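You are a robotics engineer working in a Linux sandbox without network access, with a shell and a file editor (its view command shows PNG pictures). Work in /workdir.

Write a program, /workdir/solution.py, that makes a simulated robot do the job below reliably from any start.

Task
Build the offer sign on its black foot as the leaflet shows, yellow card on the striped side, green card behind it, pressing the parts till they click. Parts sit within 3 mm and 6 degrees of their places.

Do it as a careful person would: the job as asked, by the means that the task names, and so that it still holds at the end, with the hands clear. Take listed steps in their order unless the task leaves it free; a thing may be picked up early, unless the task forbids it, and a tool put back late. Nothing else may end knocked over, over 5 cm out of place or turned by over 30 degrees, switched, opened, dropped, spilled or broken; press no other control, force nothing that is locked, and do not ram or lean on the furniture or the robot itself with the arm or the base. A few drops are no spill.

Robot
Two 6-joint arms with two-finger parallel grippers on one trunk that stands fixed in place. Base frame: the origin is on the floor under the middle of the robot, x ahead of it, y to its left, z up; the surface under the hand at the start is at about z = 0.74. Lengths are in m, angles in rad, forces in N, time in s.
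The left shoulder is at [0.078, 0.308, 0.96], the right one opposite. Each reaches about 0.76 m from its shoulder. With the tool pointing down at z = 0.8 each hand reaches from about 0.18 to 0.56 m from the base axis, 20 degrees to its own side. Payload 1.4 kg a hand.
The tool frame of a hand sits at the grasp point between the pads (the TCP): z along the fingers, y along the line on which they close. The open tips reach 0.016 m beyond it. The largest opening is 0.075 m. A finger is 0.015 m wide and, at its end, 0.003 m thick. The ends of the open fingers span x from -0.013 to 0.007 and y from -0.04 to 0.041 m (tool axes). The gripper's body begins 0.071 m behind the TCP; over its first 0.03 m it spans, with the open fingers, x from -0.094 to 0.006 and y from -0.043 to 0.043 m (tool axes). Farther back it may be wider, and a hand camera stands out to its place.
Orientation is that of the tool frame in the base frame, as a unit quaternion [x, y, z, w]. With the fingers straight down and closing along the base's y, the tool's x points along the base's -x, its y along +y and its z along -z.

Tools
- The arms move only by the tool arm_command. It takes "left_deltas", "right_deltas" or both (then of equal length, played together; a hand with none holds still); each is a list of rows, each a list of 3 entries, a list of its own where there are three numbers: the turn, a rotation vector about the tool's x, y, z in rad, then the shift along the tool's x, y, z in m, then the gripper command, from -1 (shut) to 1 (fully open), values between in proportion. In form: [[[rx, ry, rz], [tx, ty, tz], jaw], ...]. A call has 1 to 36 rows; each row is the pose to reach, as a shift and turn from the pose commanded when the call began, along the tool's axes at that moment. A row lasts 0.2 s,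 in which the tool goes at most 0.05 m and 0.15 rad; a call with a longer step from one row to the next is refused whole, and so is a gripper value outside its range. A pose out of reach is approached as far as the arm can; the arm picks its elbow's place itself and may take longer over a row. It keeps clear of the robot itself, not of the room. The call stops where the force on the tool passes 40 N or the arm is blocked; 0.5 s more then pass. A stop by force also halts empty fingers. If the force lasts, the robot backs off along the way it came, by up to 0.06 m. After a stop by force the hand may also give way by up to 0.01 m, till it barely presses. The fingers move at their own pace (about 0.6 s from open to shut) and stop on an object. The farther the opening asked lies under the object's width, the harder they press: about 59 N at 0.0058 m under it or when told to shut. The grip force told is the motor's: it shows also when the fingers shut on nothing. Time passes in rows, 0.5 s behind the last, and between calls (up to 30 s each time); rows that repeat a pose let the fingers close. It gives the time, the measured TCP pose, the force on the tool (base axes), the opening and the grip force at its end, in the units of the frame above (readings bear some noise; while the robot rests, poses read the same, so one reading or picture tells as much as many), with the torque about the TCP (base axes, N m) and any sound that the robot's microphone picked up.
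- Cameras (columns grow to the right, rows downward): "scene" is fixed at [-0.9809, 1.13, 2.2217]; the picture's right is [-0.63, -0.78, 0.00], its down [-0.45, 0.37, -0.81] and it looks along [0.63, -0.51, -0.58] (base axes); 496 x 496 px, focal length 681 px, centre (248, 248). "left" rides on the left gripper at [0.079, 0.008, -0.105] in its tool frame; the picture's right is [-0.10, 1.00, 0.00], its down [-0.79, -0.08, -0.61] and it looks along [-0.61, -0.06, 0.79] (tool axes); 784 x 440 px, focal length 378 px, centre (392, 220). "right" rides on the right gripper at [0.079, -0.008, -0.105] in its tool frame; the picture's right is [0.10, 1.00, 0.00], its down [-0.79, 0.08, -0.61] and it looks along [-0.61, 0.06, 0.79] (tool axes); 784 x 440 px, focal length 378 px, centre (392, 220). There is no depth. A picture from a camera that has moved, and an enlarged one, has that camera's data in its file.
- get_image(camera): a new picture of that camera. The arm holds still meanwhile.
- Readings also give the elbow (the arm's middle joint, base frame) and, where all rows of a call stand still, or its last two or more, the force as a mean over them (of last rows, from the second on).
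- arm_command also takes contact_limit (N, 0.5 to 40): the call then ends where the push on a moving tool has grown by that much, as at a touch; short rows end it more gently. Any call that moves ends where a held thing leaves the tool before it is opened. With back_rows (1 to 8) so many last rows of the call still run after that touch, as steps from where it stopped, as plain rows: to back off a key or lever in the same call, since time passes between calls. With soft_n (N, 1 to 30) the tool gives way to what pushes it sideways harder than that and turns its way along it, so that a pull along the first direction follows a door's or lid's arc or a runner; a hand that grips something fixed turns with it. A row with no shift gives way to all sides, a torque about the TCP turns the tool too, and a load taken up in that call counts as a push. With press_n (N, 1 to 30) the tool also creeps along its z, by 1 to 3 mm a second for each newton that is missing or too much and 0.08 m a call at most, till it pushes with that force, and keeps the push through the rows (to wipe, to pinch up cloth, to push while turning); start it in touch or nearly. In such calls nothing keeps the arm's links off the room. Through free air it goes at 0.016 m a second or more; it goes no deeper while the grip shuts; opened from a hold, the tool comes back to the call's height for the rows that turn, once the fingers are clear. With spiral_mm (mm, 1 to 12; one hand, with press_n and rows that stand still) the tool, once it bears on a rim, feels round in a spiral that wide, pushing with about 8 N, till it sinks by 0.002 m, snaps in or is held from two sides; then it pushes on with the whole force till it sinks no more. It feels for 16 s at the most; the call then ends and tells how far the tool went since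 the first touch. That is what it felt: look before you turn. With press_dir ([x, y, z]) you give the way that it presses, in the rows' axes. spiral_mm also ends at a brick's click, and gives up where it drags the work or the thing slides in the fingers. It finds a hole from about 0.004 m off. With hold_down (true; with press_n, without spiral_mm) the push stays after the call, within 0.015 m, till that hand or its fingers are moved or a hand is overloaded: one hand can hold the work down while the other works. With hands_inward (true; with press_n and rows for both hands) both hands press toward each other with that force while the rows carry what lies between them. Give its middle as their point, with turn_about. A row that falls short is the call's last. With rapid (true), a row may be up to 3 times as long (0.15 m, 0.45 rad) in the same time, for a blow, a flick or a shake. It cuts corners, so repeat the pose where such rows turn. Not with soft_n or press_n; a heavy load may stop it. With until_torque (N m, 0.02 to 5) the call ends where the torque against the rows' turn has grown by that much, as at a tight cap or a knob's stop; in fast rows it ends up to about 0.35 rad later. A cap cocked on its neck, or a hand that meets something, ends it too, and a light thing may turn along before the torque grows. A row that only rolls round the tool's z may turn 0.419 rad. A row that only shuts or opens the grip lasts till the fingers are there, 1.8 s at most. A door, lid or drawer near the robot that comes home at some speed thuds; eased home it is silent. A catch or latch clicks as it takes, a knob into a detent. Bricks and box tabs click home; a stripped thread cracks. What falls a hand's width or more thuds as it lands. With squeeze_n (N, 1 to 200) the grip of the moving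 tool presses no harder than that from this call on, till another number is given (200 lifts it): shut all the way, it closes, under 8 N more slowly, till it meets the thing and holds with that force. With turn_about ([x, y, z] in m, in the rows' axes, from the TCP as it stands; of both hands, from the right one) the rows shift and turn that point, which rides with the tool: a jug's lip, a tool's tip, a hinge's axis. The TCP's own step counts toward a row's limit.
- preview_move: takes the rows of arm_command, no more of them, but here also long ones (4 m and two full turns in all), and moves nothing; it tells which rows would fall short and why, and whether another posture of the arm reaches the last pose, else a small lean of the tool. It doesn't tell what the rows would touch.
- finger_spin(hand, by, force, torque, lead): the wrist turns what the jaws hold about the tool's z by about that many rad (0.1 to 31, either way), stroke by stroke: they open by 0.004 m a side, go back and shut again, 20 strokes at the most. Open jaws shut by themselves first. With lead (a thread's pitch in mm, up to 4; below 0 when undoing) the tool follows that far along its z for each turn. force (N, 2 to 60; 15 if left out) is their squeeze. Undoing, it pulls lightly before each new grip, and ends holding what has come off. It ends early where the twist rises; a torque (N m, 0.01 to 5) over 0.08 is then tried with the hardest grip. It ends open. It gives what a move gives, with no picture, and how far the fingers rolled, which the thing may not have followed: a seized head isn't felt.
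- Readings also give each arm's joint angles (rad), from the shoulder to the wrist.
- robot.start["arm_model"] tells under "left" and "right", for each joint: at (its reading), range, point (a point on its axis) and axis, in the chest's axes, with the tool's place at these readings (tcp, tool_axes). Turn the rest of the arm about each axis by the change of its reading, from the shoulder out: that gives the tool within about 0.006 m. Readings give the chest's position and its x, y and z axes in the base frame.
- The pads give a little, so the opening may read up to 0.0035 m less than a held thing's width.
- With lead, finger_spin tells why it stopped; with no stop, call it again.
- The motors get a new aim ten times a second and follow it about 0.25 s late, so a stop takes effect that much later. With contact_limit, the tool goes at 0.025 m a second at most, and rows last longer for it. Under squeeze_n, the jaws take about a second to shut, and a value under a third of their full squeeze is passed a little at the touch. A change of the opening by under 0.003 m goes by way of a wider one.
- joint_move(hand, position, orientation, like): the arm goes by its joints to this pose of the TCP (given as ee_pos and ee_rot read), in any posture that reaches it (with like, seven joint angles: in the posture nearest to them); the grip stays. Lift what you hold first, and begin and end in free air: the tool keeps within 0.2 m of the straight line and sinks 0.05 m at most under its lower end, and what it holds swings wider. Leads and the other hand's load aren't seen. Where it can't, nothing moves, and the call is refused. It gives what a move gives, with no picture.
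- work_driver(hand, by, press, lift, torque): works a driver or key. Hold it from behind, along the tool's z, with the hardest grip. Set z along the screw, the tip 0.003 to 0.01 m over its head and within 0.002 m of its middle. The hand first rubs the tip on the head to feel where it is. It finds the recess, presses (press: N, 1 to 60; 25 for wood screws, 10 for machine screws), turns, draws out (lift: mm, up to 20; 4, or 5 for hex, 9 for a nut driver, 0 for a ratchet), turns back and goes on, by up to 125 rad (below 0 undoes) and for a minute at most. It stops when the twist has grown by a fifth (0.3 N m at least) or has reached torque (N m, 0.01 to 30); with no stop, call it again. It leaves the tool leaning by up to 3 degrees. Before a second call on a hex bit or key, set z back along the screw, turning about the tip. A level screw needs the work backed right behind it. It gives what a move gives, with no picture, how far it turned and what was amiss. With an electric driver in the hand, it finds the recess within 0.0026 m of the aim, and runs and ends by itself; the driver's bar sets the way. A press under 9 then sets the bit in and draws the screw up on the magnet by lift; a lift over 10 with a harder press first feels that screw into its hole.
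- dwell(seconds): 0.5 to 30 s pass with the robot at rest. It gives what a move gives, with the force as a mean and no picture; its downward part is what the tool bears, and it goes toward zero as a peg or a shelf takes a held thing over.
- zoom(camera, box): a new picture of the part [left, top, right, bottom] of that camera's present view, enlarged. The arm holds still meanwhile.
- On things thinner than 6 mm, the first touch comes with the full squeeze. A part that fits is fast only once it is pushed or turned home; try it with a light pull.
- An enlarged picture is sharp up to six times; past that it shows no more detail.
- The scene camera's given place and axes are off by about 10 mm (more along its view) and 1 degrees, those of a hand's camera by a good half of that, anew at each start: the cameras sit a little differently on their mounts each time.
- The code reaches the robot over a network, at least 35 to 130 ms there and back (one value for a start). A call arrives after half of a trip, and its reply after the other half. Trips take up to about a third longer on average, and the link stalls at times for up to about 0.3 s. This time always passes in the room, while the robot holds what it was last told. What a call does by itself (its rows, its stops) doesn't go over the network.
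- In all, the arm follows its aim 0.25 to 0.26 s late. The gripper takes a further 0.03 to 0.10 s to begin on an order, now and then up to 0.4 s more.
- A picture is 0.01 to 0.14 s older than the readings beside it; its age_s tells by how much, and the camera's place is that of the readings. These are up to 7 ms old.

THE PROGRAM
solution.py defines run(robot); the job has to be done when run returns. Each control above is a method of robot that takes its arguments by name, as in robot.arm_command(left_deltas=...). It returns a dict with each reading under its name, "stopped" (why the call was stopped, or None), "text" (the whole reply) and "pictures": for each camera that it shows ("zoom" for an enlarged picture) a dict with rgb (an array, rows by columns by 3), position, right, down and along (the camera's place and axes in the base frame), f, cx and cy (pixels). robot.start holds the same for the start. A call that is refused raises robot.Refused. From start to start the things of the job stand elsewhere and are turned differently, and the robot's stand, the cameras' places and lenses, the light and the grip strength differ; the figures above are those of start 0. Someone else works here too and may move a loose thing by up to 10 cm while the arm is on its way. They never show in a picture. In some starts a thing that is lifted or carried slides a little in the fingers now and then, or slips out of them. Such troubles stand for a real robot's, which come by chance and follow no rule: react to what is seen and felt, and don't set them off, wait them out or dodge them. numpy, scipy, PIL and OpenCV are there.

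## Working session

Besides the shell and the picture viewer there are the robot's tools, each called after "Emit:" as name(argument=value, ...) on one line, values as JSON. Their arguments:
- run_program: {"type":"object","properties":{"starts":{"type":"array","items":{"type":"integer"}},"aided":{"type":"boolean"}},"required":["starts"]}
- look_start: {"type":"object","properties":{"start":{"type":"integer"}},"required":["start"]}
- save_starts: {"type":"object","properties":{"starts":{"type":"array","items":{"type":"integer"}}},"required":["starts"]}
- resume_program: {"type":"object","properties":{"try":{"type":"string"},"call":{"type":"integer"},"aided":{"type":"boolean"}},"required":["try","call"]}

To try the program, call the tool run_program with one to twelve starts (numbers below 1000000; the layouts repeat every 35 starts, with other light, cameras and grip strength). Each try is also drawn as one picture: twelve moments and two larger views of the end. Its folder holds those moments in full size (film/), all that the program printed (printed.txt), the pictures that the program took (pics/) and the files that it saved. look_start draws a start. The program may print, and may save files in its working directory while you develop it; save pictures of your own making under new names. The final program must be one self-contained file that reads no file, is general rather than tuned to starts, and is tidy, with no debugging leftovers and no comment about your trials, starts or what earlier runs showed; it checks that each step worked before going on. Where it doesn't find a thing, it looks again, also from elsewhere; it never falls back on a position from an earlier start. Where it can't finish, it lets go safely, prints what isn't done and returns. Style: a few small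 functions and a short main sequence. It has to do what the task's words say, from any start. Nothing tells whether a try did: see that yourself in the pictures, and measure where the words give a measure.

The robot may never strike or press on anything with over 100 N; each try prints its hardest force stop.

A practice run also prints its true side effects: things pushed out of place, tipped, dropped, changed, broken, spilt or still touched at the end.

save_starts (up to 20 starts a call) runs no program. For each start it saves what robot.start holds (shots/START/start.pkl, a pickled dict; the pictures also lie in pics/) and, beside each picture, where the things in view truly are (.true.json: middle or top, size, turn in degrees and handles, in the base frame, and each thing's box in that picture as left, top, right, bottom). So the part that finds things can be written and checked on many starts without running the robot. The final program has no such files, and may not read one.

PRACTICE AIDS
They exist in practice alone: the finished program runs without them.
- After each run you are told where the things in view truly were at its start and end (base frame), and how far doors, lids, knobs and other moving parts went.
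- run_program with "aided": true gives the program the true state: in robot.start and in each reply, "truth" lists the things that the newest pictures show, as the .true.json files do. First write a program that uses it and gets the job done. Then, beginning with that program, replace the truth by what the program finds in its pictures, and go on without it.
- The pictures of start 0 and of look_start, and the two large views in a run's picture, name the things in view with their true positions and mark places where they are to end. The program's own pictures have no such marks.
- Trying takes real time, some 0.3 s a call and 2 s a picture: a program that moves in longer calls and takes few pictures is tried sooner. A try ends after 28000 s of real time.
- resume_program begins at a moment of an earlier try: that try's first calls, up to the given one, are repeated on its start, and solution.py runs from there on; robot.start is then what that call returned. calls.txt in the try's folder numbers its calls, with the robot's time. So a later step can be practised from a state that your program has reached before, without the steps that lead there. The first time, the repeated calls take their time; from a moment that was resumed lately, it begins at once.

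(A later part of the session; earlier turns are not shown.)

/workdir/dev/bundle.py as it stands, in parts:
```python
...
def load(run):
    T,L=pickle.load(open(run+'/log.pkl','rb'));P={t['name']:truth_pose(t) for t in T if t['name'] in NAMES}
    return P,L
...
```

View /workdir/dev/v.png

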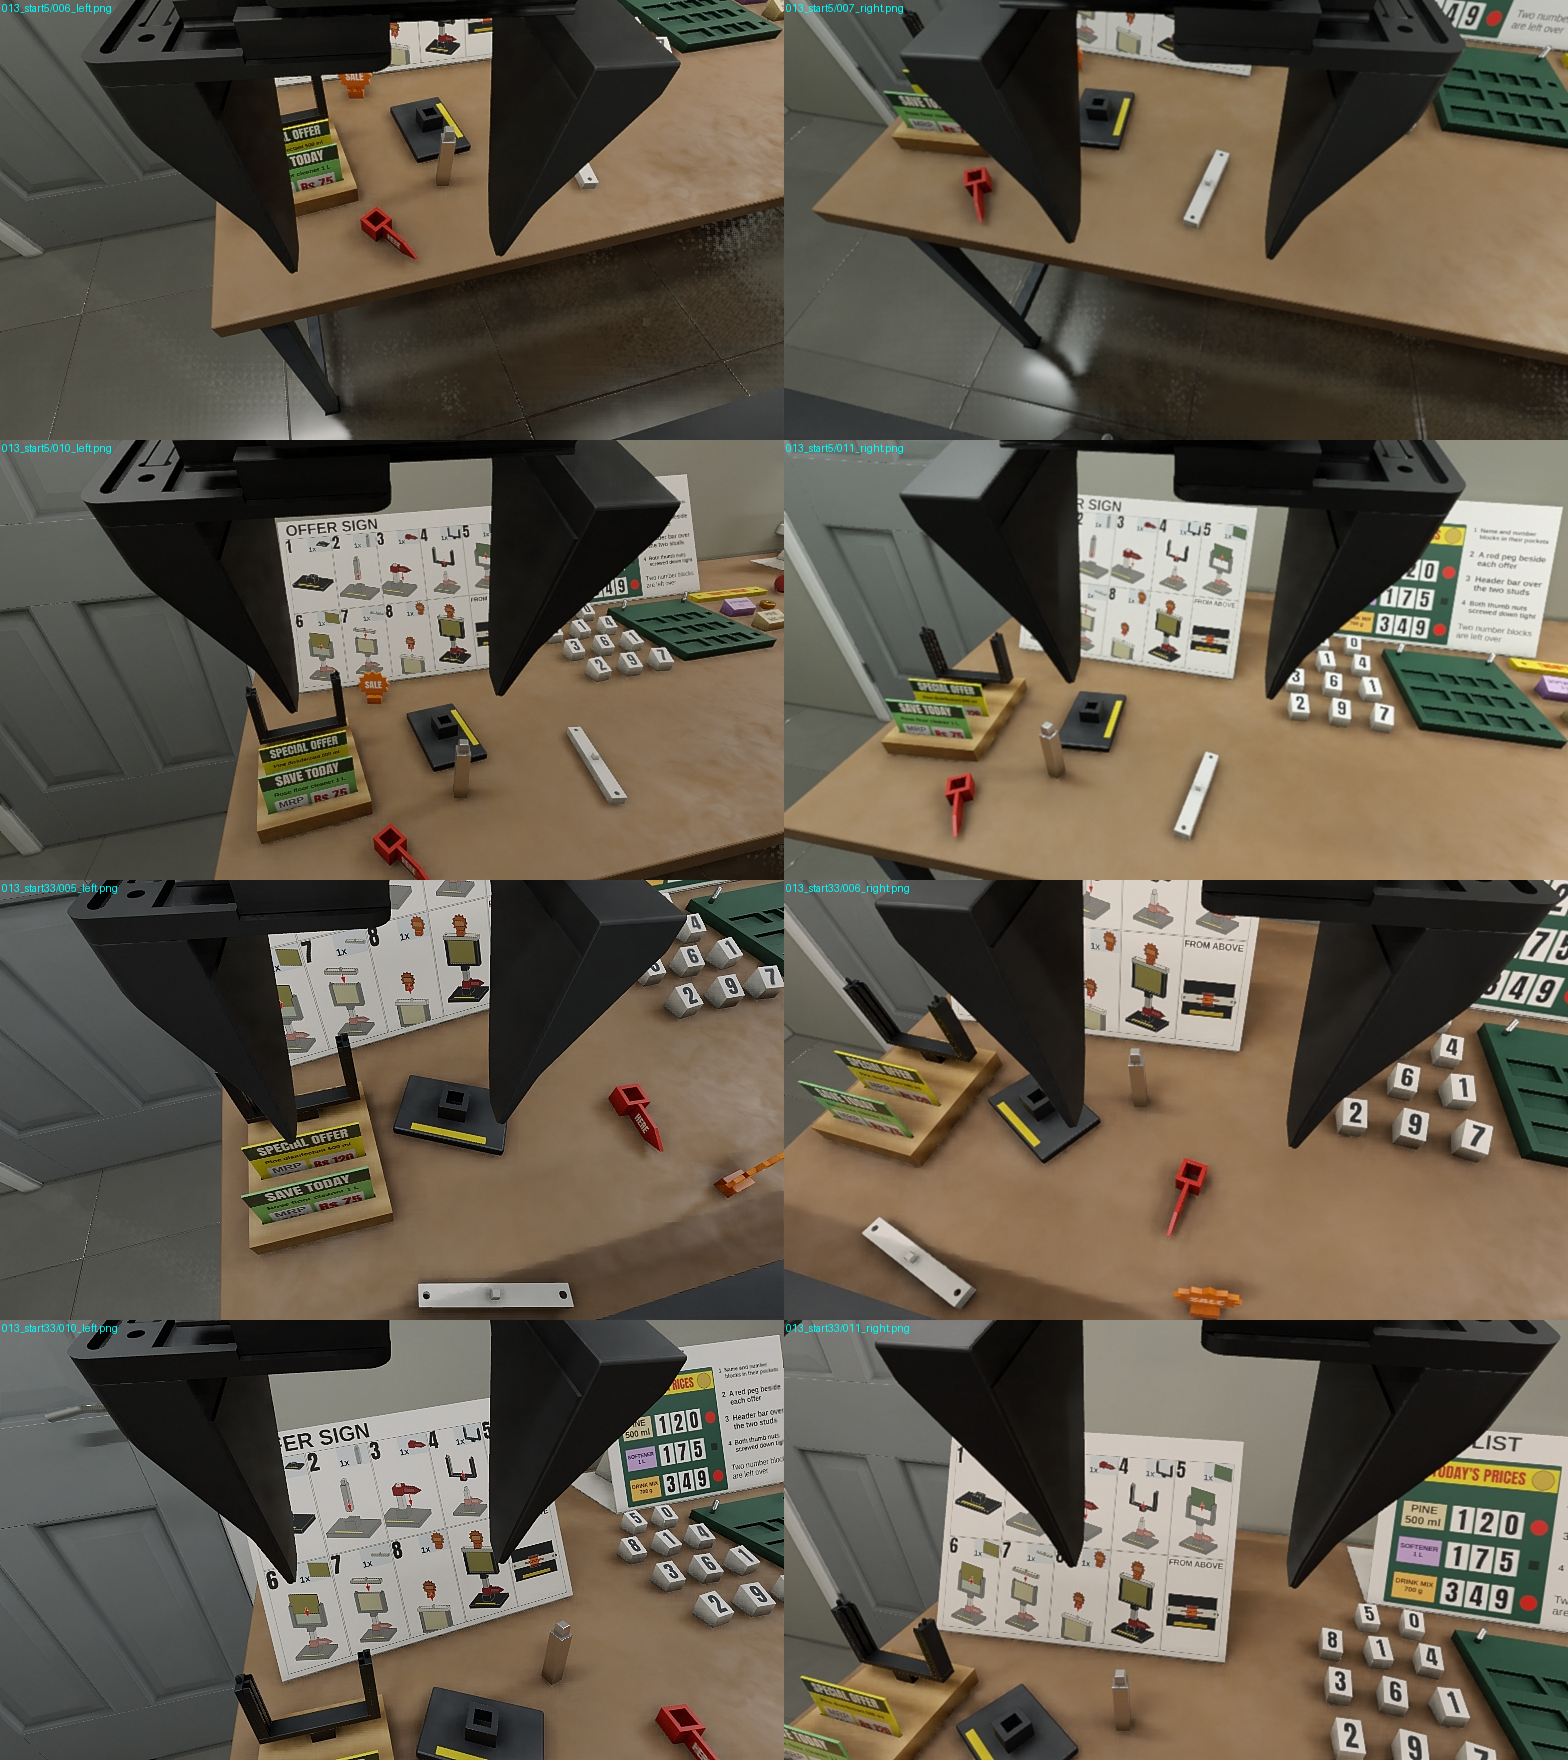

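```bash
cd /workdir && cat dev/kerr2.py && python3 dev/kerr2.py; cat dev/o.txt; python3 - <<'EOF'
import pickle,numpy as np
T,L,S=pickle.load(open('runs/013_start33/log.pkl','rb'))
for (s,p),pts in ((L[0],[(665,439),(783,372)]),(L[1],[(784,415),(810,439)])):
    for u,v in pts:
        u=783-(u%784);v=439-v
        d=np.array(p['along'])+np.array(p['right'])*(u-392)/p['f']+np.array(p['down'])*(v-220)/p['f']
        print(s,[ (np.array(p['position'])+d*(z-p['position'][2])/d[2]).round(3) for z in(.89,.85)])
st=pickle.load(open('shots/33/start.pkl','rb'));print(st['arm_model']['left']);print(st['text'][:200])
EOF
```

```text
exec(open('dev/kerr.py').read().split("for run,P,cams")[0])
for run,P,cams in pickle.load(open('dev/b1.pkl','rb')):
  _,L=load(run)
  for side in SIDES:
    R=[]
    for r,(C,q) in zip(L,cams):
        if r['side']!=side or q<.58:continue
        Cr=Picture(side,r['pic']).read;T=Cr@inv(mount(side));p,a=joint_axes(side,T);R.append((T,p,a,torques(T,p,a),C,r['tag']))
    R=R[4:]
    def res(x,full=False):
        o=[]
        for T,p,a,tq,C,_ in R:
            G=bent(T,p,a,x[:6]+tq*x[12:18]);G[:3,3]+=x[18:21]
            o.append(to_twist(inv(G@mount(side)@from_twist(x[6:12])@pose((0,0,.15)))@C@pose((0,0,.15)))/[MM,MM,MM,.3*DEG,.3*DEG,.3*DEG])
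        o=np.array(o)
        return o if full else np.r_[o.ravel(),x[:6]/.04,x[6:9]/.004,x[9:12]/.012,x[12:18]/.01,x[18:]/.03]
    x=least_squares(res,np.zeros(21),loss='soft_l1').x;o=res(x,1)*[1,1,1,.3,.3,.3]
    print(run[-7:],side,len(R),'dq',x[:6]/DEG,'mount',x[6:9]/MM,x[9:12]/DEG,'sag deg/Nm',x[12:18]/DEG,'base',x[18:]/MM,'\n    mad',1.48*np.median(abs(o),0),'max',abs(o).max(0))
_start4 left 12 dq [-0.21 -0.2   0.03 -2.71  0.71  3.69] mount [-2.62  2.36  7.59] [0.2  0.09 0.04] sag deg/Nm [0.   0.03 0.01 0.58 0.18 0.  ] base [-11.09   3.15  -0.04] 
    mad [0.54 1.18 0.36 0.18 0.1  0.2 ] max [1.2  6.85 3.18 2.51 0.32 0.84]
_start4 right 20 dq [ 0.85 -0.27 -0.44  0.98 -2.7   1.03] mount [ 5.91  2.42 -7.98] [ 0.93 -0.18 -0.76] sag deg/Nm [0.   0.04 0.07 0.78 0.94 0.01] base [ 2.65  2.46 -0.79] 
    mad [0.52 0.68 0.37 0.16 0.08 0.13] max [1.65 4.04 4.11 0.29 2.01 0.35]
start16 left 22 dq [ 0.7  -0.3  -0.6  -3.23 -1.65  0.83] mount [-1.91  3.5  -8.72] [ 0.13 -0.22 -0.11] sag deg/Nm [ 0.    0.02  0.3   0.47  0.39 -0.  ] base [-9.43  2.69  3.28] 
    mad [0.8  1.32 0.82 0.21 0.15 0.25] max [1.35 1.79 1.24 0.42 0.38 0.37]
start16 right 18 dq [-0.48 -0.29  1.33  0.56  0.47 -1.41] mount [-3.17  2.62 -2.42] [-0.15 -0.49  0.03] sag deg/Nm [-0.    0.06 -0.09  0.47  0.21 -0.01] base [ 4.49 -2.19  0.97] 
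    mad [0.48 0.94 0.64 0.2  0.1  0.12] max [1.28 3.17 1.2  0.54 0.33 0.42]
0.5 {'foot': (0.39, 0.71), 'stem': (0.18, 0.7), 'rail': (0.12, 0.76), 'block': (0.21, 0.68), 'star': (0.17, 0.68), 'arrow': (0.15, 0.64), 'card': (0.18, 0.64), 'frame': (0.27, 0.64)}
[array([-0.05,  0.  ,  0.05,  0.01]), array([-0.01, -0.01, -0.09, -0.02])]
D=dict(foot=dict(hx=60.00,hy=39.84,h=11.56,so=15.01,st=33.92,si=8.33,sx=40.26,sy=4.09,sc=-32.31),
stem=dict(h=7.99,b=7.67,bz=2.44,top=74.90,p=5.46,pz=85.74,pt=4.43,H=87.84),
arrow=dict(o=12.91,i=8.56,H=21.97,t=1.94,z0=0.00,z1=21.92,x1=45.07,tip=65.74,zt=10.99,te=0.20),
rail=dict(hx=62.81,hy=9.00,h=11.44,p=3.50,pz=17.89,pt=2.75,H=20.24,hole=2.87,hxx=56.30),
star=dict(bx=12.00,by=7.95,bz=13.50,c=36.04,ro=27.05,ri=21.01,t=2.04),
frame=dict(bx=11.80,by=9.38,b0=0.00,z0=16.38,z1=23.61,hx=59.56,hy=8.90,pi=53.31,top=98.29,pin=56.29,pr=2.27,pz=103.10,pt=1.56,H=105.37,ri=47.72,rz=93.44,rt=97.35,yo=5.32,yot=7.81,yc=2.00,yct=1.23),
card=dict(hx=52.20,t=1.00,H=73.01,b=52.44),
block=dict(hx=65.24,hy=80.21,h=23.47))
left [array([0.153, 0.032, 0.89 ]), array([0.151, 0.006, 0.85 ])]
left [array([ 0.163, -0.052,  0.89 ]), array([ 0.163, -0.094,  0.85 ])]
right [array([0.147, 0.044, 0.89 ]), array([0.144, 0.082, 0.85 ])]
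right [array([0.142, 0.021, 0.89 ]), array([0.138, 0.055, 0.85 ])]
{'at': [0.25482, 0.19687, 0.0, 1.56888, 1.37497, 1.57167, 0.25534], 'range': [[-2.58309, 3.01942], [-1.53589, 2.05949], [0.0, 0.0], [0.03491, 3.05433], [-1.53589, 1.53589], [0.03491, 3.10669], [-2.05949, 2.05949]], 'point': [[0.06, 0.3, -0.0409], [0.0793, 0.2949, 0.0], [0.0793, 0.2949, 0.0], [0.1293, 0.2819, 0.2589], [0.3732, 0.2184, 0.2703], [0.4115, 0.2085, 0.1963], [0.3733, 0.2185, 0.161]], 'axis': [[0.0, 0.0, -1.0], [0.252, 0.9677, 0.0], [0.0, 0.0, 0.0], [0.252, 0.9677, 0.0], [0.252, 0.9677, 0.0], [0.9677, -0.252, 0.0008], [-0.001, -0.0007, 1.0]], 'slides': [False, False, False, False, False, False, False], 'tcp': [0.3294, 0.2185, 0.0299], 'tool_axes': [[-1.0, -0.0006, -0.001], [-0.0006, 1.0, 0.0007], [0.001, 0.0007, -1.0]]}
time_s: 0.0
left_ee_pos: [0.3296, 0.2183, 0.9901]
left_ee_rot: [0.0, 1.0, 0.0, 0.001]
left_contact_force: [0.0, -0.4, 0.4]
left_ft_torque: [-0.01, 0.0, 0.02]
left_gripper_width: 0.0749
left_grasp_forc
```

```bash
cd /workdir && mkdir -p dev/old && cp src/* dev/old/ && cat > src/a_geom.py <<'EOF'
"""Builds the offer sign: stem, arrow, frame, green card, yellow card, top rail and star on the foot.

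Every part has a small solid model whose edges are fitted to the hand cameras' pictures. One Kalman
filter holds the parts' poses and the arms' reading errors. One hand sets a part, the other watches.
"""
import itertools

import cv2
import numpy as np
from scipy.spatial.transform import Rotation

MM, DEG = 1e-3, np.pi / 180
TABLE = 0.74
SIDES = ('left', 'right')
OTHER = {'left': 'right', 'right': 'left'}
UP = np.array([0.0, 0.0, 1.0])


class Trouble(Exception):
    """A step did not work."""


# ---------------------------------------------------------------- poses

def norm(v):
    return np.linalg.norm(v, axis=-1)


def unit(v):
    return v / (norm(v)[..., None] + 1e-12)


def pose(shift=(0, 0, 0), turn=(0, 0, 0)):
    T = np.eye(4)
    T[:3, :3] = cv2.Rodrigues(np.array(turn, float))[0]
    T[:3, 3] = shift
    return T


def from_twist(x):
    return pose(x[:3], x[3:])


def to_twist(T):
    R = T[:3, :3]
    w = np.array([R[2, 1] - R[1, 2], R[0, 2] - R[2, 0], R[1, 0] - R[0, 1]]) / 2
    sine, cosine = norm(w), (np.trace(R) - 1) / 2
    if cosine < -0.9:
        return np.r_[T[:3, 3], Rotation.from_matrix(R).as_rotvec()]
    return np.r_[T[:3, 3], w * (np.arctan2(sine, cosine) / sine if sine > 1e-9 else 1.0)]


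def inv(T):
    out = np.eye(4)
    out[:3, :3] = T[:3, :3].T
    out[:3, 3] = -T[:3, :3].T @ T[:3, 3]
    return out


def adjoint(T):
    """Turns a small twist in the frame T into the same motion in the frame that T is given in."""
    (x, y, z), A = T[:3, 3], np.zeros((6, 6))
    A[:3, :3] = A[3:, 3:] = T[:3, :3]
    A[:3, 3:] = np.array([[0, -z, y], [z, 0, -x], [-y, x, 0]]) @ T[:3, :3]
    return A


def apply(T, points):
    return np.asarray(points) @ T[:3, :3].T + T[:3, 3]


def yawed(angle, shift=(0, 0, 0)):
    return pose(shift, (0, 0, angle))


def raised(T, height):
    return pose((0, 0, height)) @ T


def gap(A, B):
    """Distance and angle between two poses."""
    x = to_twist(inv(A) @ B)
    return norm(x[:3]), norm(x[3:])


def spread(*values):
    """Standard deviations of a twist, given in mm and degrees."""
    return np.array(values) * np.repeat([MM, DEG], 3)


# ---------------------------------------------------------------- arm kinematics

SHOULDER = {'left': np.array([0.06, 0.3, 0.96]), 'right': np.array([0.06, -0.3, 0.96])}
SHOULDER_OUT, UPPER_ARM, WRIST_DROP = 0.02, 0.264, 0.074
FOREARM, FOREARM_SKEW = np.hypot(0.245, 0.06), np.arctan2(0.06, 0.245)
WRIST_TO_TCP = np.array([0.044, 0.0, 0.1663])
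JOINT_LOW, JOINT_HIGH = np.array([-2.0, -1.3, 0.4, -1.535, -1.535, -2.059]), np.array([2.0, 2.0, 3.0, 1.535, 1.535, 2.059])
STIFFNESS = np.array([80.0, 80.0, 80.0, 10.0, 10.0, 10.0])
LINK_MASSES = ((1, (0, 0, 0.13), 1.3), (2, (0, 0, 0.125), 1.0), (2, (0, 0, 0.25), 0.45), (3, (0, 0, -0.07), 0.45), (5, (0, 0, -0.056), 0.8))
DOWN = pose(turn=(0, np.pi, 0))


def pointing(place, yaw, tilt):
    """A tool pose whose fingers lean forward from straight down."""
    return yawed(yaw, place) @ pose(turn=(0, -tilt, 0)) @ DOWN


def solve_arm(side, T):
    """The joint angles for one or many tool poses; out of reach, the elbow's lies beyond its limit."""
    x, y, z = np.moveaxis(T[..., :3, 3] - T[..., :3, :3] @ WRIST_TO_TCP - SHOULDER[side], -1, 0)
    swing, R = np.arctan2(y, x), np.moveaxis(T[..., :3, :3] * (-1, 1, -1), (-2, -1), (0, 1))
    out, across = np.cos(swing) * R[0] + np.sin(swing) * R[1], np.cos(swing) * R[1] - np.sin(swing) * R[0]
    pitch, lean, roll = np.arctan2(out[2], R[2, 2]), -np.arcsin(np.clip(across[2], -1, 1)), np.arctan2(across[0], across[1])
    r, z = np.hypot(x, y) + WRIST_DROP * np.sin(pitch) - SHOULDER_OUT, z + WRIST_DROP * np.cos(pitch)
    a, b, d = UPPER_ARM, FOREARM, np.hypot(r, z)
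    lift = np.arctan2(r, z) - np.arccos(np.clip((a * a + d * d - b * b) / (2 * a * d), -1, 1))
    bend = np.arccos(np.clip((d * d - a * a - b * b) / (2 * a * b), -1, 1)) + FOREARM_SKEW
    return np.stack([swing, lift, bend, pitch + np.pi - lift - bend, lean, roll], -1)


def room(q):
    """How far the joints are from their nearest limit."""
    return np.minimum(q - JOINT_LOW, JOINT_HIGH - q).min(-1)


def links(side, q):
    """The frames of the six links, each at its joint, and the tool's."""
    steps = (pose(SHOULDER[side], (0, 0, q[0])), pose((SHOULDER_OUT, 0, 0), (0, q[1], 0)),
             pose((0, 0, UPPER_ARM), (0, q[2] - FOREARM_SKEW, 0)), pose((0, 0, FOREARM), (0, q[3] + FOREARM_SKEW - np.pi, 0)),
             pose((0, 0, -WRIST_DROP), (q[4], 0, 0)), yawed(q[5]), DOWN @ pose(WRIST_TO_TCP))
    return np.array(list(itertools.accumulate(steps, np.matmul)))


def joint_twists(frames):
    """In columns, the motion that each joint gives, in the base frame."""
    axes = frames[np.arange(6), :3, (2, 1, 1, 1, 0, 2)]
    return np.c_[np.cross(frames[:6, :3, 3], axes), axes].T


def joint_torques(frames, force, point):
    return np.r_[force, np.cross(point, force)] @ joint_twists(frames)


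def gravity_torques(frames):
    moments = np.zeros((6, 6))
    for link, point, mass in LINK_MASSES:
        x, y, _ = apply(frames[link], point)
        moments[:, :link + 1] += 9.8 * mass * np.array([[0, 0, -1, -y, x, 0]]).T
    return (moments * joint_twists(frames)).sum(0)


EOF
cat > dev/t4.py <<'EOF'
exec(open('dev/old/a_geom.py').read());old=solve_arm
exec(open('src/a_geom.py').read())
import time
rng=np.random.default_rng(0)
for i in range(3):
    T=pointing((.4,.1,.85),.3,.4)@pose(turn=rng.normal(0,.3,3));q=solve_arm('left',T);print(q-old('left',T)[0],gap(links('left',q)[-1],T),gravity_torques(links('left',q)).round(2))
print(solve_arm('left',np.array([[T,T],[T,T]])).shape)
t=time.time()
for i in range(1000):links('left',q)
print(time.time()-t);t=time.time()
for i in range(1000):solve_arm('left',T)
print(time.time()-t)
EOF
python3 dev/t4.py
```

```text
Traceback (most recent call last):
  File "/workdir/dev/t4.py", line 6, in <module>
    T=pointing((.4,.1,.85),.3,.4)@pose(turn=rng.normal(0,.3,3));q=solve_arm('left',T);print(q-old('left',T)[0],gap(links('left',q)[-1],T),gravity_torques(links('left',q)).round(2))
                                                                                              ~~~^^^^^^^^^^
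  File "<string>", line 89, in solve_arm
TypeError: numpy.hypot() argument after * must be an iterable, not numpy.float64
```

```bash
cd /workdir && sed -i "1s/.*/O={};exec(open('dev\/old\/a_geom.py').read(),O);old=O['solve_arm']/" dev/t4.py && python3 dev/t4.py
cat > src/b_shape.py <<'EOF'
# ---------------------------------------------------------------- solid models

def ring(z, half_x, half_y, x=0.0, y=0.0):
    return [(x - half_x, y - half_y, z), (x + half_x, y - half_y, z), (x + half_x, y + half_y, z), (x - half_x, y + half_y, z)]


def circle(z, radius, x=0.0, count=12):
    return [(x + radius * np.cos(a), radius * np.sin(a), z) for a in np.arange(count) * 2 * np.pi / count]


def block(z0, z1, *outline):
    return [ring(z0, *outline), ring(z1, *outline)]


def loop(points):
    return points + points[:1]


def plate(outline, half):
    """An upright flat piece with this (x, z) outline."""
    return [[(x, y, z) for x, z in outline] for y in (-half, half)]


class Shape:
    """Convex solids, each a stack of rings in mm, with points along their edges and along flat marks.

    tint: the colours in which it outdoes its surroundings; bevels: each solid's edge radius;
    smooth: solids that show only their rims; inner: solids that are seen against the shape itself.
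    """

    def __init__(self, solids, marks=(), tint=(0, 0, 0), bevels=(), smooth=(), inner=(), light=(0, 0, 1), step=0.5, trusted=None):
        solids = [np.array(s, float) * MM for s in solids]
        self.tint, self.light, self.step = np.array(tint, float), np.array(light, float), step * MM
        planes, edges = [], []
        for k, rings in enumerate(solids):
            faces, lines = self.faces_and_edges(rings)
            planes.append(faces)
            edges += [line + (bevels[k] * MM if k < len(bevels) else 0.0, k in smooth, k in inner, False) for line in lines]
        for mark in marks:
            mark = np.array(mark, float) * MM
            normal = unit(np.cross(mark[1] - mark[0], mark[2] - mark[1]) * 1e6)
            edges += [(a, b, normal, normal, 0.0, False, False, True) for a, b in zip(mark, mark[1:])]
        self.planes = np.vstack(planes)
        self.starts = np.cumsum([0] + [len(p) for p in planes[:-1]])
        self.corners = np.vstack([s.reshape(-1, 3) for s in solids])
        self.centre = (self.corners.min(0) + self.corners.max(0)) / 2
        self.radius = norm(self.corners - self.centre).max()
        self.sample(edges, trusted)

    @staticmethod
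    def faces_and_edges(rings):
        middle, count = rings.mean((0, 1)), rings.shape[1]

        def face(corners):
            centre = corners.mean(0)
            normal = unit(np.cross(corners - centre, np.roll(corners, -1, 0) - centre).sum(0) * 1e6)
            normal = normal * np.sign(normal @ (centre - middle))
            return np.r_[normal, normal @ centre]
        walls = [[face(np.array([a[i - 1], a[i], b[i], b[i - 1]])) for i in range(count)] for a, b in zip(rings, rings[1:])]
        layers = [[face(rings[0])] * count] + walls + [[face(rings[-1])] * count]
        lines = [(r[i - 1], r[i], layers[k][i][:3], layers[k + 1][i][:3]) for k, r in enumerate(rings) for i in range(count)]
        lines += [(rings[k, i - 1], rings[k + 1, i - 1], wall[i - 1][:3], wall[i][:3]) for k, wall in enumerate(walls) for i in range(count)]
        return np.array([layers[0][0], layers[-1][0]] + sum(walls, [])), lines

    def sample(self, edges, trusted):
        """Points along the edges that show, for fitting, and sparser dots along all of them, for clearance."""
        a, b, *traits = (np.array(column) for column in zip(*edges))
        counts = np.maximum(1, (norm(b - a) / self.step).astype(int))
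        edge = np.repeat(np.arange(len(edges)), counts)
        points = a[edge] + (b - a)[edge] * np.concatenate([(np.arange(n) + 0.5) / n for n in counts])[:, None]
        along, n1, n2, bevel, smooth, inner, mark = (v[edge] for v in [unit(b - a)] + traits)
        keep = self.distance(points) > -0.05 * MM
        for own, other in ((n1, n2), (n2, n1)):
            beyond = points + 0.4 * MM * unit(other - own * np.sum(own * other, 1, keepdims=True))
            keep &= mark | (self.distance(beyond - 0.1 * MM * own) >= 0) | (self.distance(beyond + 0.1 * MM * own) <= 0)
        self.dots = np.vstack([np.unique(self.corners, axis=0), points[keep & ~mark][::12]])
        if trusted:
            keep &= trusted(points / MM, along)
        self.points, self.along, self.n1, self.n2, self.bevel, self.smooth, self.inner, self.mark = (
            v[keep] for v in (points, along, n1, n2, bevel, smooth, inner, mark))

    def distance(self, points):
        """About how far the points lie outside the shape."""
        outside = self.planes[:, :3] @ points.T - self.planes[:, 3:]
        return np.maximum.reduceat(outside, self.starts).min(0)

    def hides(self, points, eye, grow):
        """Whether the shape, grown by a margin, lies between each point and the eye."""
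        near = points @ self.planes[:, :3].T - self.planes[:, 3] - grow
        far = self.planes[:, :3] @ eye - self.planes[:, 3] - grow
        with np.errstate(divide='ignore', invalid='ignore'):
            cross = near / (near - far)
        enter = np.where(near > 0, np.where(far > 0, 2.0, cross), 0.0)
        leave = np.where((near <= 0) & (far > 0), cross, 1.0)
        return (np.maximum.reduceat(enter, self.starts, axis=1) < np.minimum.reduceat(leave, self.starts, axis=1)).any(1)


def clearance(bodies, others, enough=0.03):
    """The least distance between two lists of placed shapes, as far as it is under enough."""
    centres = np.array([apply(T, shape.centre) for shape, T in bodies])
    radii = np.array([shape.radius for shape, _ in bodies])
    for other, place in others:
        back = inv(place)
        for k in np.flatnonzero(other.distance(apply(back, centres)) - radii < enough):
            shape, T = bodies[k][0], back @ bodies[k][1]
            enough = min(enough, other.distance(apply(T, shape.dots)).min(), shape.distance(apply(inv(T), other.dots)).min())
    return enough


def hidden(points, eye, bodies, grow):
    """Whether one of the placed shapes lies between each point and the eye."""
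    covered = np.zeros(len(points), bool)
    sight = points - eye
    for shape, T in bodies:
        centre = apply(T, shape.centre) - eye
        nearest = sight * np.clip(sight @ centre / np.sum(sight * sight, 1), 0, 1)[:, None]
        close = ~covered & (norm(nearest - centre) < shape.radius + 2 * grow)
        if close.any():
            back = inv(T)
            covered[close] = shape.hides(apply(back, points[close] - (2 * grow + 0.5 * MM) * unit(sight[close])), apply(back, eye), grow)
    return covered


EOF
cat > src/c_parts.py <<'EOF'
# ---------------------------------------------------------------- the parts, the robot and the room

def frame_solids():
    solids = [block(0, 16.3, 11.8, 9.1), block(16.3, 23.8, 59.6, 9)]
    for s in (-1, 1):
        solids += [block(23.8, 98.3, 3.15, 9, s * 56.45), [circle(z, r, s * 56.3) for z, r in ((98.3, 2.3), (103, 2.3), (105.4, 1.5))]]
        solids += [[ring(z, 2.8, (9 - y) / 2, s * 50.5, k * (9 + y) / 2) for z, y in ((23.8, 5.4), (93.4, 5.4), (97.4, 7.8))] for k in (-1, 1)]
        solids += [[ring(z, 2.8, y, s * 50.5) for z, y in ((23.8, 2.3), (93.4, 2.3), (97.4, 1.2))]]
    return solids


def star_solids():
    rim = [(r * np.sin(k * 15 * DEG), 36 + r * np.cos(k * 15 * DEG)) for k, r in enumerate([27, 21] * 12)]
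    return [block(0, 13.5, 12, 8)] + [plate([(0, 36), rim[k - 1], rim[k], rim[k + 1]], 2) for k in range(0, 24, 2)]


def finger(s):
    rings = ((16, 6.1, -3.7, 0.4, 3.1), (13, 6.2, -7.5, 0.1, 3.7), (-11.5, 6.5, -29.5, 1.1, 7.9), (-40, 6.9, -49.6, 1.7, 19.5), (-56, 7, -62, 1.7, 25))
    rings = [[(back, s * inner, z), (front, s * inner, z), (front, s * outer, z), (back, s * outer, z)] for z, front, back, inner, outer in rings]
    return Shape(list(zip(rings, rings[1:])), tint=(-1, -1, -1), smooth=range(4),
                 trusted=lambda points, along: (points[:, 2] > -36) & ((abs(along[:, 2]) > 0.2) | (points[:, 2] > 15.5)))


CARD = Shape([block(0, 73, 52.2, 1)], [[(-s * 52.2, s, 52.4), (s * 52.2, s, 52.4), (s * 52.2, s, 51.8)] for s in (-1, 1)],
             tint=(0, 1, -1), bevels=[0.1], light=(1, 0, 1))
SHAPES = {
    'foot': Shape([block(0, 12, 60, 40), block(12, 34, 15, 15)], [loop(ring(34, 8.35, 8.35))[::-1], loop(ring(12.3, 40, 4, 0, -32.1))],
                  tint=(-1, -1, -1), bevels=[3, 0.4]),
    'stem': Shape([[ring(0, 7.6, 7.6), ring(2.4, 8, 8), ring(75, 8, 8)], [ring(75, 5.5, 5.5), ring(85.7, 5.5, 5.5), ring(88, 4.4, 4.4)]], bevels=[0.4] * 2),
    'arrow': Shape([block(0, 22, 13, 13), plate([(13, 0), (45, 0), (65.8, 10.8), (65.8, 11.2), (45, 22), (13, 22)], 2)],
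                   [loop(ring(22, 8.56, 8.56))[::-1]], tint=(1, -1, 0), bevels=[0.4] * 2),
    'frame': Shape(frame_solids(), tint=(-1, -1, -1), bevels=[0.4] * 2 + [0.5, 0, 0.3, 0.3, 0.3] * 2, smooth=(3, 8)),
    'green card': CARD,
    'yellow card': CARD,
    'rail': Shape([block(0, 11.5, 62.7, 9), [ring(11.5, 3.5, 3.5), ring(18, 3.5, 3.5), ring(20.3, 2.75, 2.75)]],
                  [loop(circle(11.5, 2.87, x))[::-1] for x in (-56.3, 56.3)], tint=(0, 0, 1), bevels=[0.3] * 2, inner=[1]),
    'star': Shape(star_solids(), tint=(1, 0, -1), bevels=[0.4] + [0.2] * 12),
    'block': Shape([block(0, 23.5, 65.2, 80.2)], bevels=[0.3]),
}
FINGERS = {s: finger(s) for s in (-1, 1)}
PALM = Shape([block(-101, -54, 52, 50, -44), block(-170, -101, 38, 38, -44)], step=1)
CAMERA = Shape([block(-27, 2, 23, 23), [ring(-27, 20, 4, 0, 22), ring(-5, 20, 4, 0, 75)]], step=1)
LINKS = {2: Shape([block(-30, 285, 45, 42, -15)], step=2), 3: Shape([block(-105, 35, 42, 42)], step=2)}
BEAM = Shape([block(780, 900, 150, 450)], step=4)
TABLE_TOP = Shape([block(640, 740, 800, 1200, 600)], step=200)
LEAFLET = Shape([[ring(740, 100, 600, 100), ring(1010, 100, 600, 180)]], step=200)


EOF
cat > src/d_see.py <<'EOF'
# ---------------------------------------------------------------- edges in pictures

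GAMMA = 1.9


def camera_pose(data):
    T = pose(data['position'])
    T[:3, :3] = Rotation.from_matrix(np.array([data['right'], data['down'], data['along']]).T).as_matrix()
    return T


class Picture:
    def __init__(self, side, data):
        self.side, self.f, self.middle = side, data['f'], np.array([data['cx'], data['cy']]) - 0.5
        self.rgb = cv2.GaussianBlur(np.asarray(data['rgb'], np.float32) ** GAMMA, (0, 0), 0.9) ** (1 / GAMMA)
        self.size = np.array(self.rgb.shape[1::-1])
        self.grains = {}

    def pixels(self, points):
        return points[..., :2] / np.maximum(points[..., 2:], 1e-3) * self.f + self.middle

    def rays(self, pixels):
        xy = (np.asarray(pixels, float) - self.middle) / self.f
        return np.concatenate([xy, np.ones(xy.shape[:-1] + (1,))], -1)

    def inside(self, pixels, border=0):
        return ((pixels > border) & (pixels < self.size - 1 - border)).all(-1)

    def colours(self, pixels):
        pixels = pixels.astype(np.float32)
        return cv2.remap(self.rgb, pixels[..., 0], pixels[..., 1], cv2.INTER_LINEAR, borderMode=cv2.BORDER_REPLICATE)

    def grain(self, shrink):
        """Per pixel of the shrunk picture, the doubled direction of its edge, as long as the edge is clear."""
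        if shrink not in self.grains:
            small = cv2.resize(self.rgb, None, fx=1 / shrink, fy=1 / shrink, interpolation=cv2.INTER_AREA)
            dx, dy = (cv2.Sobel(small, -1, *d) / 4 / np.sqrt(small.mean(2, keepdims=True) + 15) for d in ((1, 0), (0, 1)))
            xx, yy, xy = (dx * dx).sum(2), (dy * dy).sum(2), (dx * dy).sum(2)
            self.grains[shrink] = cv2.GaussianBlur(np.dstack([xx - yy, 2 * xy]) / (xx + yy + 1.0)[..., None], (0, 0), 0.8)
        return self.grains[shrink]

    def shifts(self, pixels, normals, reach, shrink):
        """The shifts, up to reach, that lay these edge points best on the picture's edges, with their scores."""
        grain, r = self.grain(shrink), int(np.ceil(reach / shrink))
        at = np.round((pixels + 0.5) / shrink - 0.5).astype(int).clip(0, np.array(grain.shape[1::-1]) - 1)
        low, high = at.min(0), at.max(0) + 1
        pattern = np.zeros((high[1] - low[1], high[0] - low[0], 2), np.float32)
        np.add.at(pattern, tuple((at - low).T[::-1]), np.c_[normals[:, 0] ** 2 - normals[:, 1] ** 2, 2 * normals.prod(1)] / len(at))
        field = np.pad(grain, ((r, r), (r, r), (0, 0)))[low[1]:high[1] + 2 * r, low[0]:high[0] + 2 * r]
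        score = cv2.matchTemplate(np.ascontiguousarray(field), pattern, cv2.TM_CCORR)
        y, x = np.nonzero(score == cv2.dilate(score, np.ones((3, 3))))
        return [(np.array([x[k] - r, y[k] - r]) * float(shrink), score[y[k], x[k]]) for k in np.argsort(-score[y, x])[:4]]


class Outline:
    """The edge points of a shape that a picture should show. T and the things that may hide it are in the camera's frame."""

    def __init__(self, picture, shape, T, others, spacing=5.0):
        self.picture = picture
        eye, seen = inv(T)[:3, 3], apply(T, shape.points)
        sight = unit(eye - shape.points)
        face1, face2 = np.sum(shape.n1 * sight, 1), np.sum(shape.n2 * sight, 1)
        rim, sharp = np.minimum(face1, face2) < 0, np.sum(shape.n1 * shape.n2, 1) < 0.8
        at = picture.pixels(seen)
        stride = norm(picture.pixels(apply(T, shape.points + shape.along * shape.step)) - at)
        keep = (np.maximum(face1, face2) > 0) & (rim | shape.mark | (sharp & ~shape.smooth)) & (seen[:, 2] > 0.03)
        k = np.flatnonzero(keep)[np.diff(np.cumsum(stride[keep]) // spacing, prepend=0) > 0]
        k = k[~shape.hides(shape.points[k] + 0.4 * MM * sight[k], eye, -0.02 * MM)]
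        whole = len(k)
        k = k[picture.inside(at[k], 4)]
        for bodies, grow in others:
            k = k[~hidden(seen[k], np.zeros(3), bodies, grow)]
        self.count, self.share = len(k), len(k) / max(whole, 1)
        rim, mark, along, n1, n2, bevel = rim[k, None], shape.mark[k, None], shape.along[k], shape.n1[k], shape.n2[k], shape.bevel[k, None]
        corner = (n1 + n2) / (1.01 + np.sum(n1 * n2, 1, keepdims=True))
        lit = ((abs(n1) - abs(n2)) @ shape.light)[:, None]
        outward = np.where(rim, corner, np.where(mark, np.cross(along, n1), lit * (n2 - n1)))
        across = unit(np.cross(along, sight[k]))
        across *= np.where(np.sum(across * outward, 1, keepdims=True) < 0, -1, 1)
        self.tint = np.where(rim, shape.tint * ~shape.inner[k, None], (mark | (abs(lit) > 0.5)) * np.ones(3))
        self.points = shape.points[k] + bevel * (np.where(rim, across, unit(corner)) - corner)
        self.pixels = picture.pixels(apply(T, self.points))
        square = unit(picture.pixels(apply(T, self.points + along * 0.1 * MM)) - self.pixels)[:, ::-1] * (1, -1)
        self.normals = square * np.sign(np.sum(square * (picture.pixels(apply(T, self.points + across * 0.1 * MM)) - self.pixels), 1))[:, None]
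        scale = picture.f / seen[k, 2]
        self.blur = np.hypot(0.5, scale * (0.12 * MM + (bevel * np.where(rim, 0.15, 0.7))[:, 0]))
        self.worth = np.maximum(spacing, stride[k]) / scale / (12 * MM)

    def motion(self, T):
        """How the points move in the picture with a twist of the shape."""
        seen = apply(T, self.points)
        pull = np.concatenate([np.broadcast_to(np.eye(2), (len(seen), 2, 2)), -seen[:, :2, None] / seen[:, 2:, None]], 2)
        pull = pull * (self.picture.f / seen[:, 2:, None]) @ T[:3, :3]
        return np.concatenate([pull, np.cross(self.points[:, None], pull)], 2)

    def search(self, reach):
        """The strongest steps of colour across each point: where they lie and how clear they are."""
        offsets = np.arange(-reach - 2, reach + 3)
        line = self.pixels[:, None] + self.normals[:, None] * offsets[:, None]
        sideways = (self.normals[:, ::-1] * (1, -1))[:, None]
        profile = sum(self.picture.colours(line + sideways * s) for s in (-2, 0, 2)) / 3
        linear = profile ** GAMMA
        slope = norm(linear[:, 2:] - linear[:, :-2])
        contrast = norm(profile[:, 2:] - profile[:, :-2]) / np.sqrt(profile[:, 1:-1].mean(2) + 15)
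        tinted = np.einsum('nkc,nc->nk', np.log(profile + 10), self.tint)
        fitting = np.where(tinted[:, :-4] - tinted[:, 4:] < -0.01, 0.15, 1.0)
        low, mid, high = slope[:, :-2], slope[:, 1:-1], slope[:, 2:]
        peaks = contrast[:, 1:-1] * ((mid >= low) & (mid > high) & self.picture.inside(line[:, 2:-2], 1))
        best = np.argsort(-peaks * fitting, axis=1)[:, :5]
        low, mid, high, peaks, fitting = (np.take_along_axis(v, best, 1) for v in (low, mid, high, peaks, fitting))
        self.steps = offsets[2:-2][best] + np.clip(0.5 * (low - high) / np.minimum(low - 2 * mid + high, -1e-6), -0.5, 0.5)
        self.clear = fitting * peaks ** 2 / (peaks ** 2 + 0.7 ** 2) * (peaks > 0.25)
        self.clear *= np.minimum(1, 0.15 + peaks / ((peaks * fitting).max(1, keepdims=True) + 1e-6)) ** 0.5

    def misfit(self, T, width):
        """For the shape at T: each point's miss in pixels, and how well an edge backs it."""
        miss = self.steps - np.sum((self.picture.pixels(apply(T, self.points)) - self.pixels) * self.normals, 1)[:, None]
        odds = self.clear * np.exp(-0.5 * miss ** 2 / (width ** 2 + self.blur ** 2)[:, None])
        total = odds.sum(1)
        return (odds * miss).sum(1) / (total + 1e-9), total / (total + 0.25)


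class Fit:
    """A shape's pose in a picture, refined from a guess. expected and doubt are its pose and covariance beforehand."""

    def __init__(self, picture, shape, others, expected, doubt, guess, widths):
        self.T, self.quality, self.score, self.share, prior = guess, 0.0, -1.0, 0.0, np.linalg.inv(doubt)
        for width in widths:
            outline = self.outline = Outline(picture, shape, self.T, others, 4.0 + width)
            if outline.count < 12:
                return
            outline.search(int(3 * width + 5))
            pull = np.einsum('nk,nkj->nj', outline.normals, outline.motion(self.T))
            for _ in range(4):
                miss, backing = outline.misfit(self.T, width)
                weight = backing * outline.worth / (outline.blur ** 2 + 0.25 * (width - widths[-1]) ** 2)
                self.knowledge, off = pull.T @ (pull * weight[:, None]), to_twist(inv(expected) @ self.T)
                self.T = self.T @ from_twist(np.linalg.solve(self.knowledge + prior, pull.T @ (weight * miss) - prior @ off))
        self.quality, self.share, self.surprise = backing.mean(), outline.share, off @ prior @ off
        self.score = backing.sum() / (outline.count + 10) - 0.003 * self.surprise


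def guesses(picture, outline, T, doubt, most=40):
    """Poses at which the outline lies well on the picture's edges, best first, with their scores and coarseness in pixels."""
    root = np.linalg.cholesky(doubt)
    motion = outline.motion(T) @ root
    slide = motion.mean(0)
    back = slide.T @ np.linalg.inv(slide @ slide.T + 0.25 * np.eye(2))
    free = np.eye(6) - back @ slide
    _, sizes, modes = np.linalg.svd(np.einsum('nk,nkj->nj', outline.normals, motion @ free) / np.sqrt(outline.count), full_matrices=False)
    for shrink in (2, 3, 4, 6, 8):
        counts = np.minimum(np.round(2.5 * sizes[:3] / (1.3 * shrink)), 6).astype(int)
        if np.prod(2 * counts + 1) <= most:
            break
    reach, found = min(3.5 * norm(slide).max() + 3, 220), []
    for steps in itertools.product(*[np.arange(-n, n + 1) * 2.5 / (n + 0.5) for n in counts]):
        z = free @ (np.array(steps) @ modes[:3])
        pixels = picture.pixels(apply(T @ from_twist(root @ z), outline.points))
        for shift, score in picture.shifts(pixels, outline.normals, reach, shrink):
            found.append((score - 0.004 * np.sum((z + back @ shift) ** 2), root @ (z + back @ shift), pixels + shift))
    chosen = []
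    for item in sorted(found, key=lambda item: -item[0]):
        if len(chosen) < 4 and all(np.mean(norm(item[2] - other[2])) > 2 * shrink for other in chosen):
            chosen.append(item)
    return [(score, T @ from_twist(twist), shrink) for score, twist, _ in chosen]


def locate(picture, shape, T, doubt, others):
    """The best fit of a shape that is expected at T, or None where the picture would not show it."""
    outline = Outline(picture, shape, T, others)
    if outline.count < 20:
        return None
    starts = [(T, 2)] + [(guess, shrink) for _, guess, shrink in guesses(picture, outline, T, doubt)]
    fits = [Fit(picture, shape, others, T, doubt, guess, (1.5 * shrink, 0.6 * shrink + 0.6, 1.0)) for guess, shrink in starts]
    return Fit(picture, shape, others, T, doubt, max(fits, key=lambda fit: fit.score).T, (1.2, 0.8))


EOF
```

```text
[ 0.00000000e+00  0.00000000e+00  0.00000000e+00  0.00000000e+00
 -5.55111512e-17  0.00000000e+00] (np.float64(2.5776846797341143e-16), np.float64(5.291884669537007e-16)) [ 0.    8.74  5.26  0.41 -0.13 -0.  ]
[ 0.00000000e+00  1.11022302e-16 -4.44089210e-16  0.00000000e+00
 -5.55111512e-17  0.00000000e+00] (np.float64(1.1443916996305594e-16), np.float64(3.203464340323077e-16)) [ 0.    8.24  5.2   0.49 -0.16  0.  ]
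[ 0.00000000e+00  0.00000000e+00  2.22044605e-16  2.22044605e-16
 -5.55111512e-17  0.00000000e+00] (np.float64(2.9893669801409083e-16), np.float64(1.640434853716411e-16)) [0.   8.33 5.09 0.47 0.1  0.  ]
(2, 2, 6)
0.059722185134887695
0.03642702102661133
```

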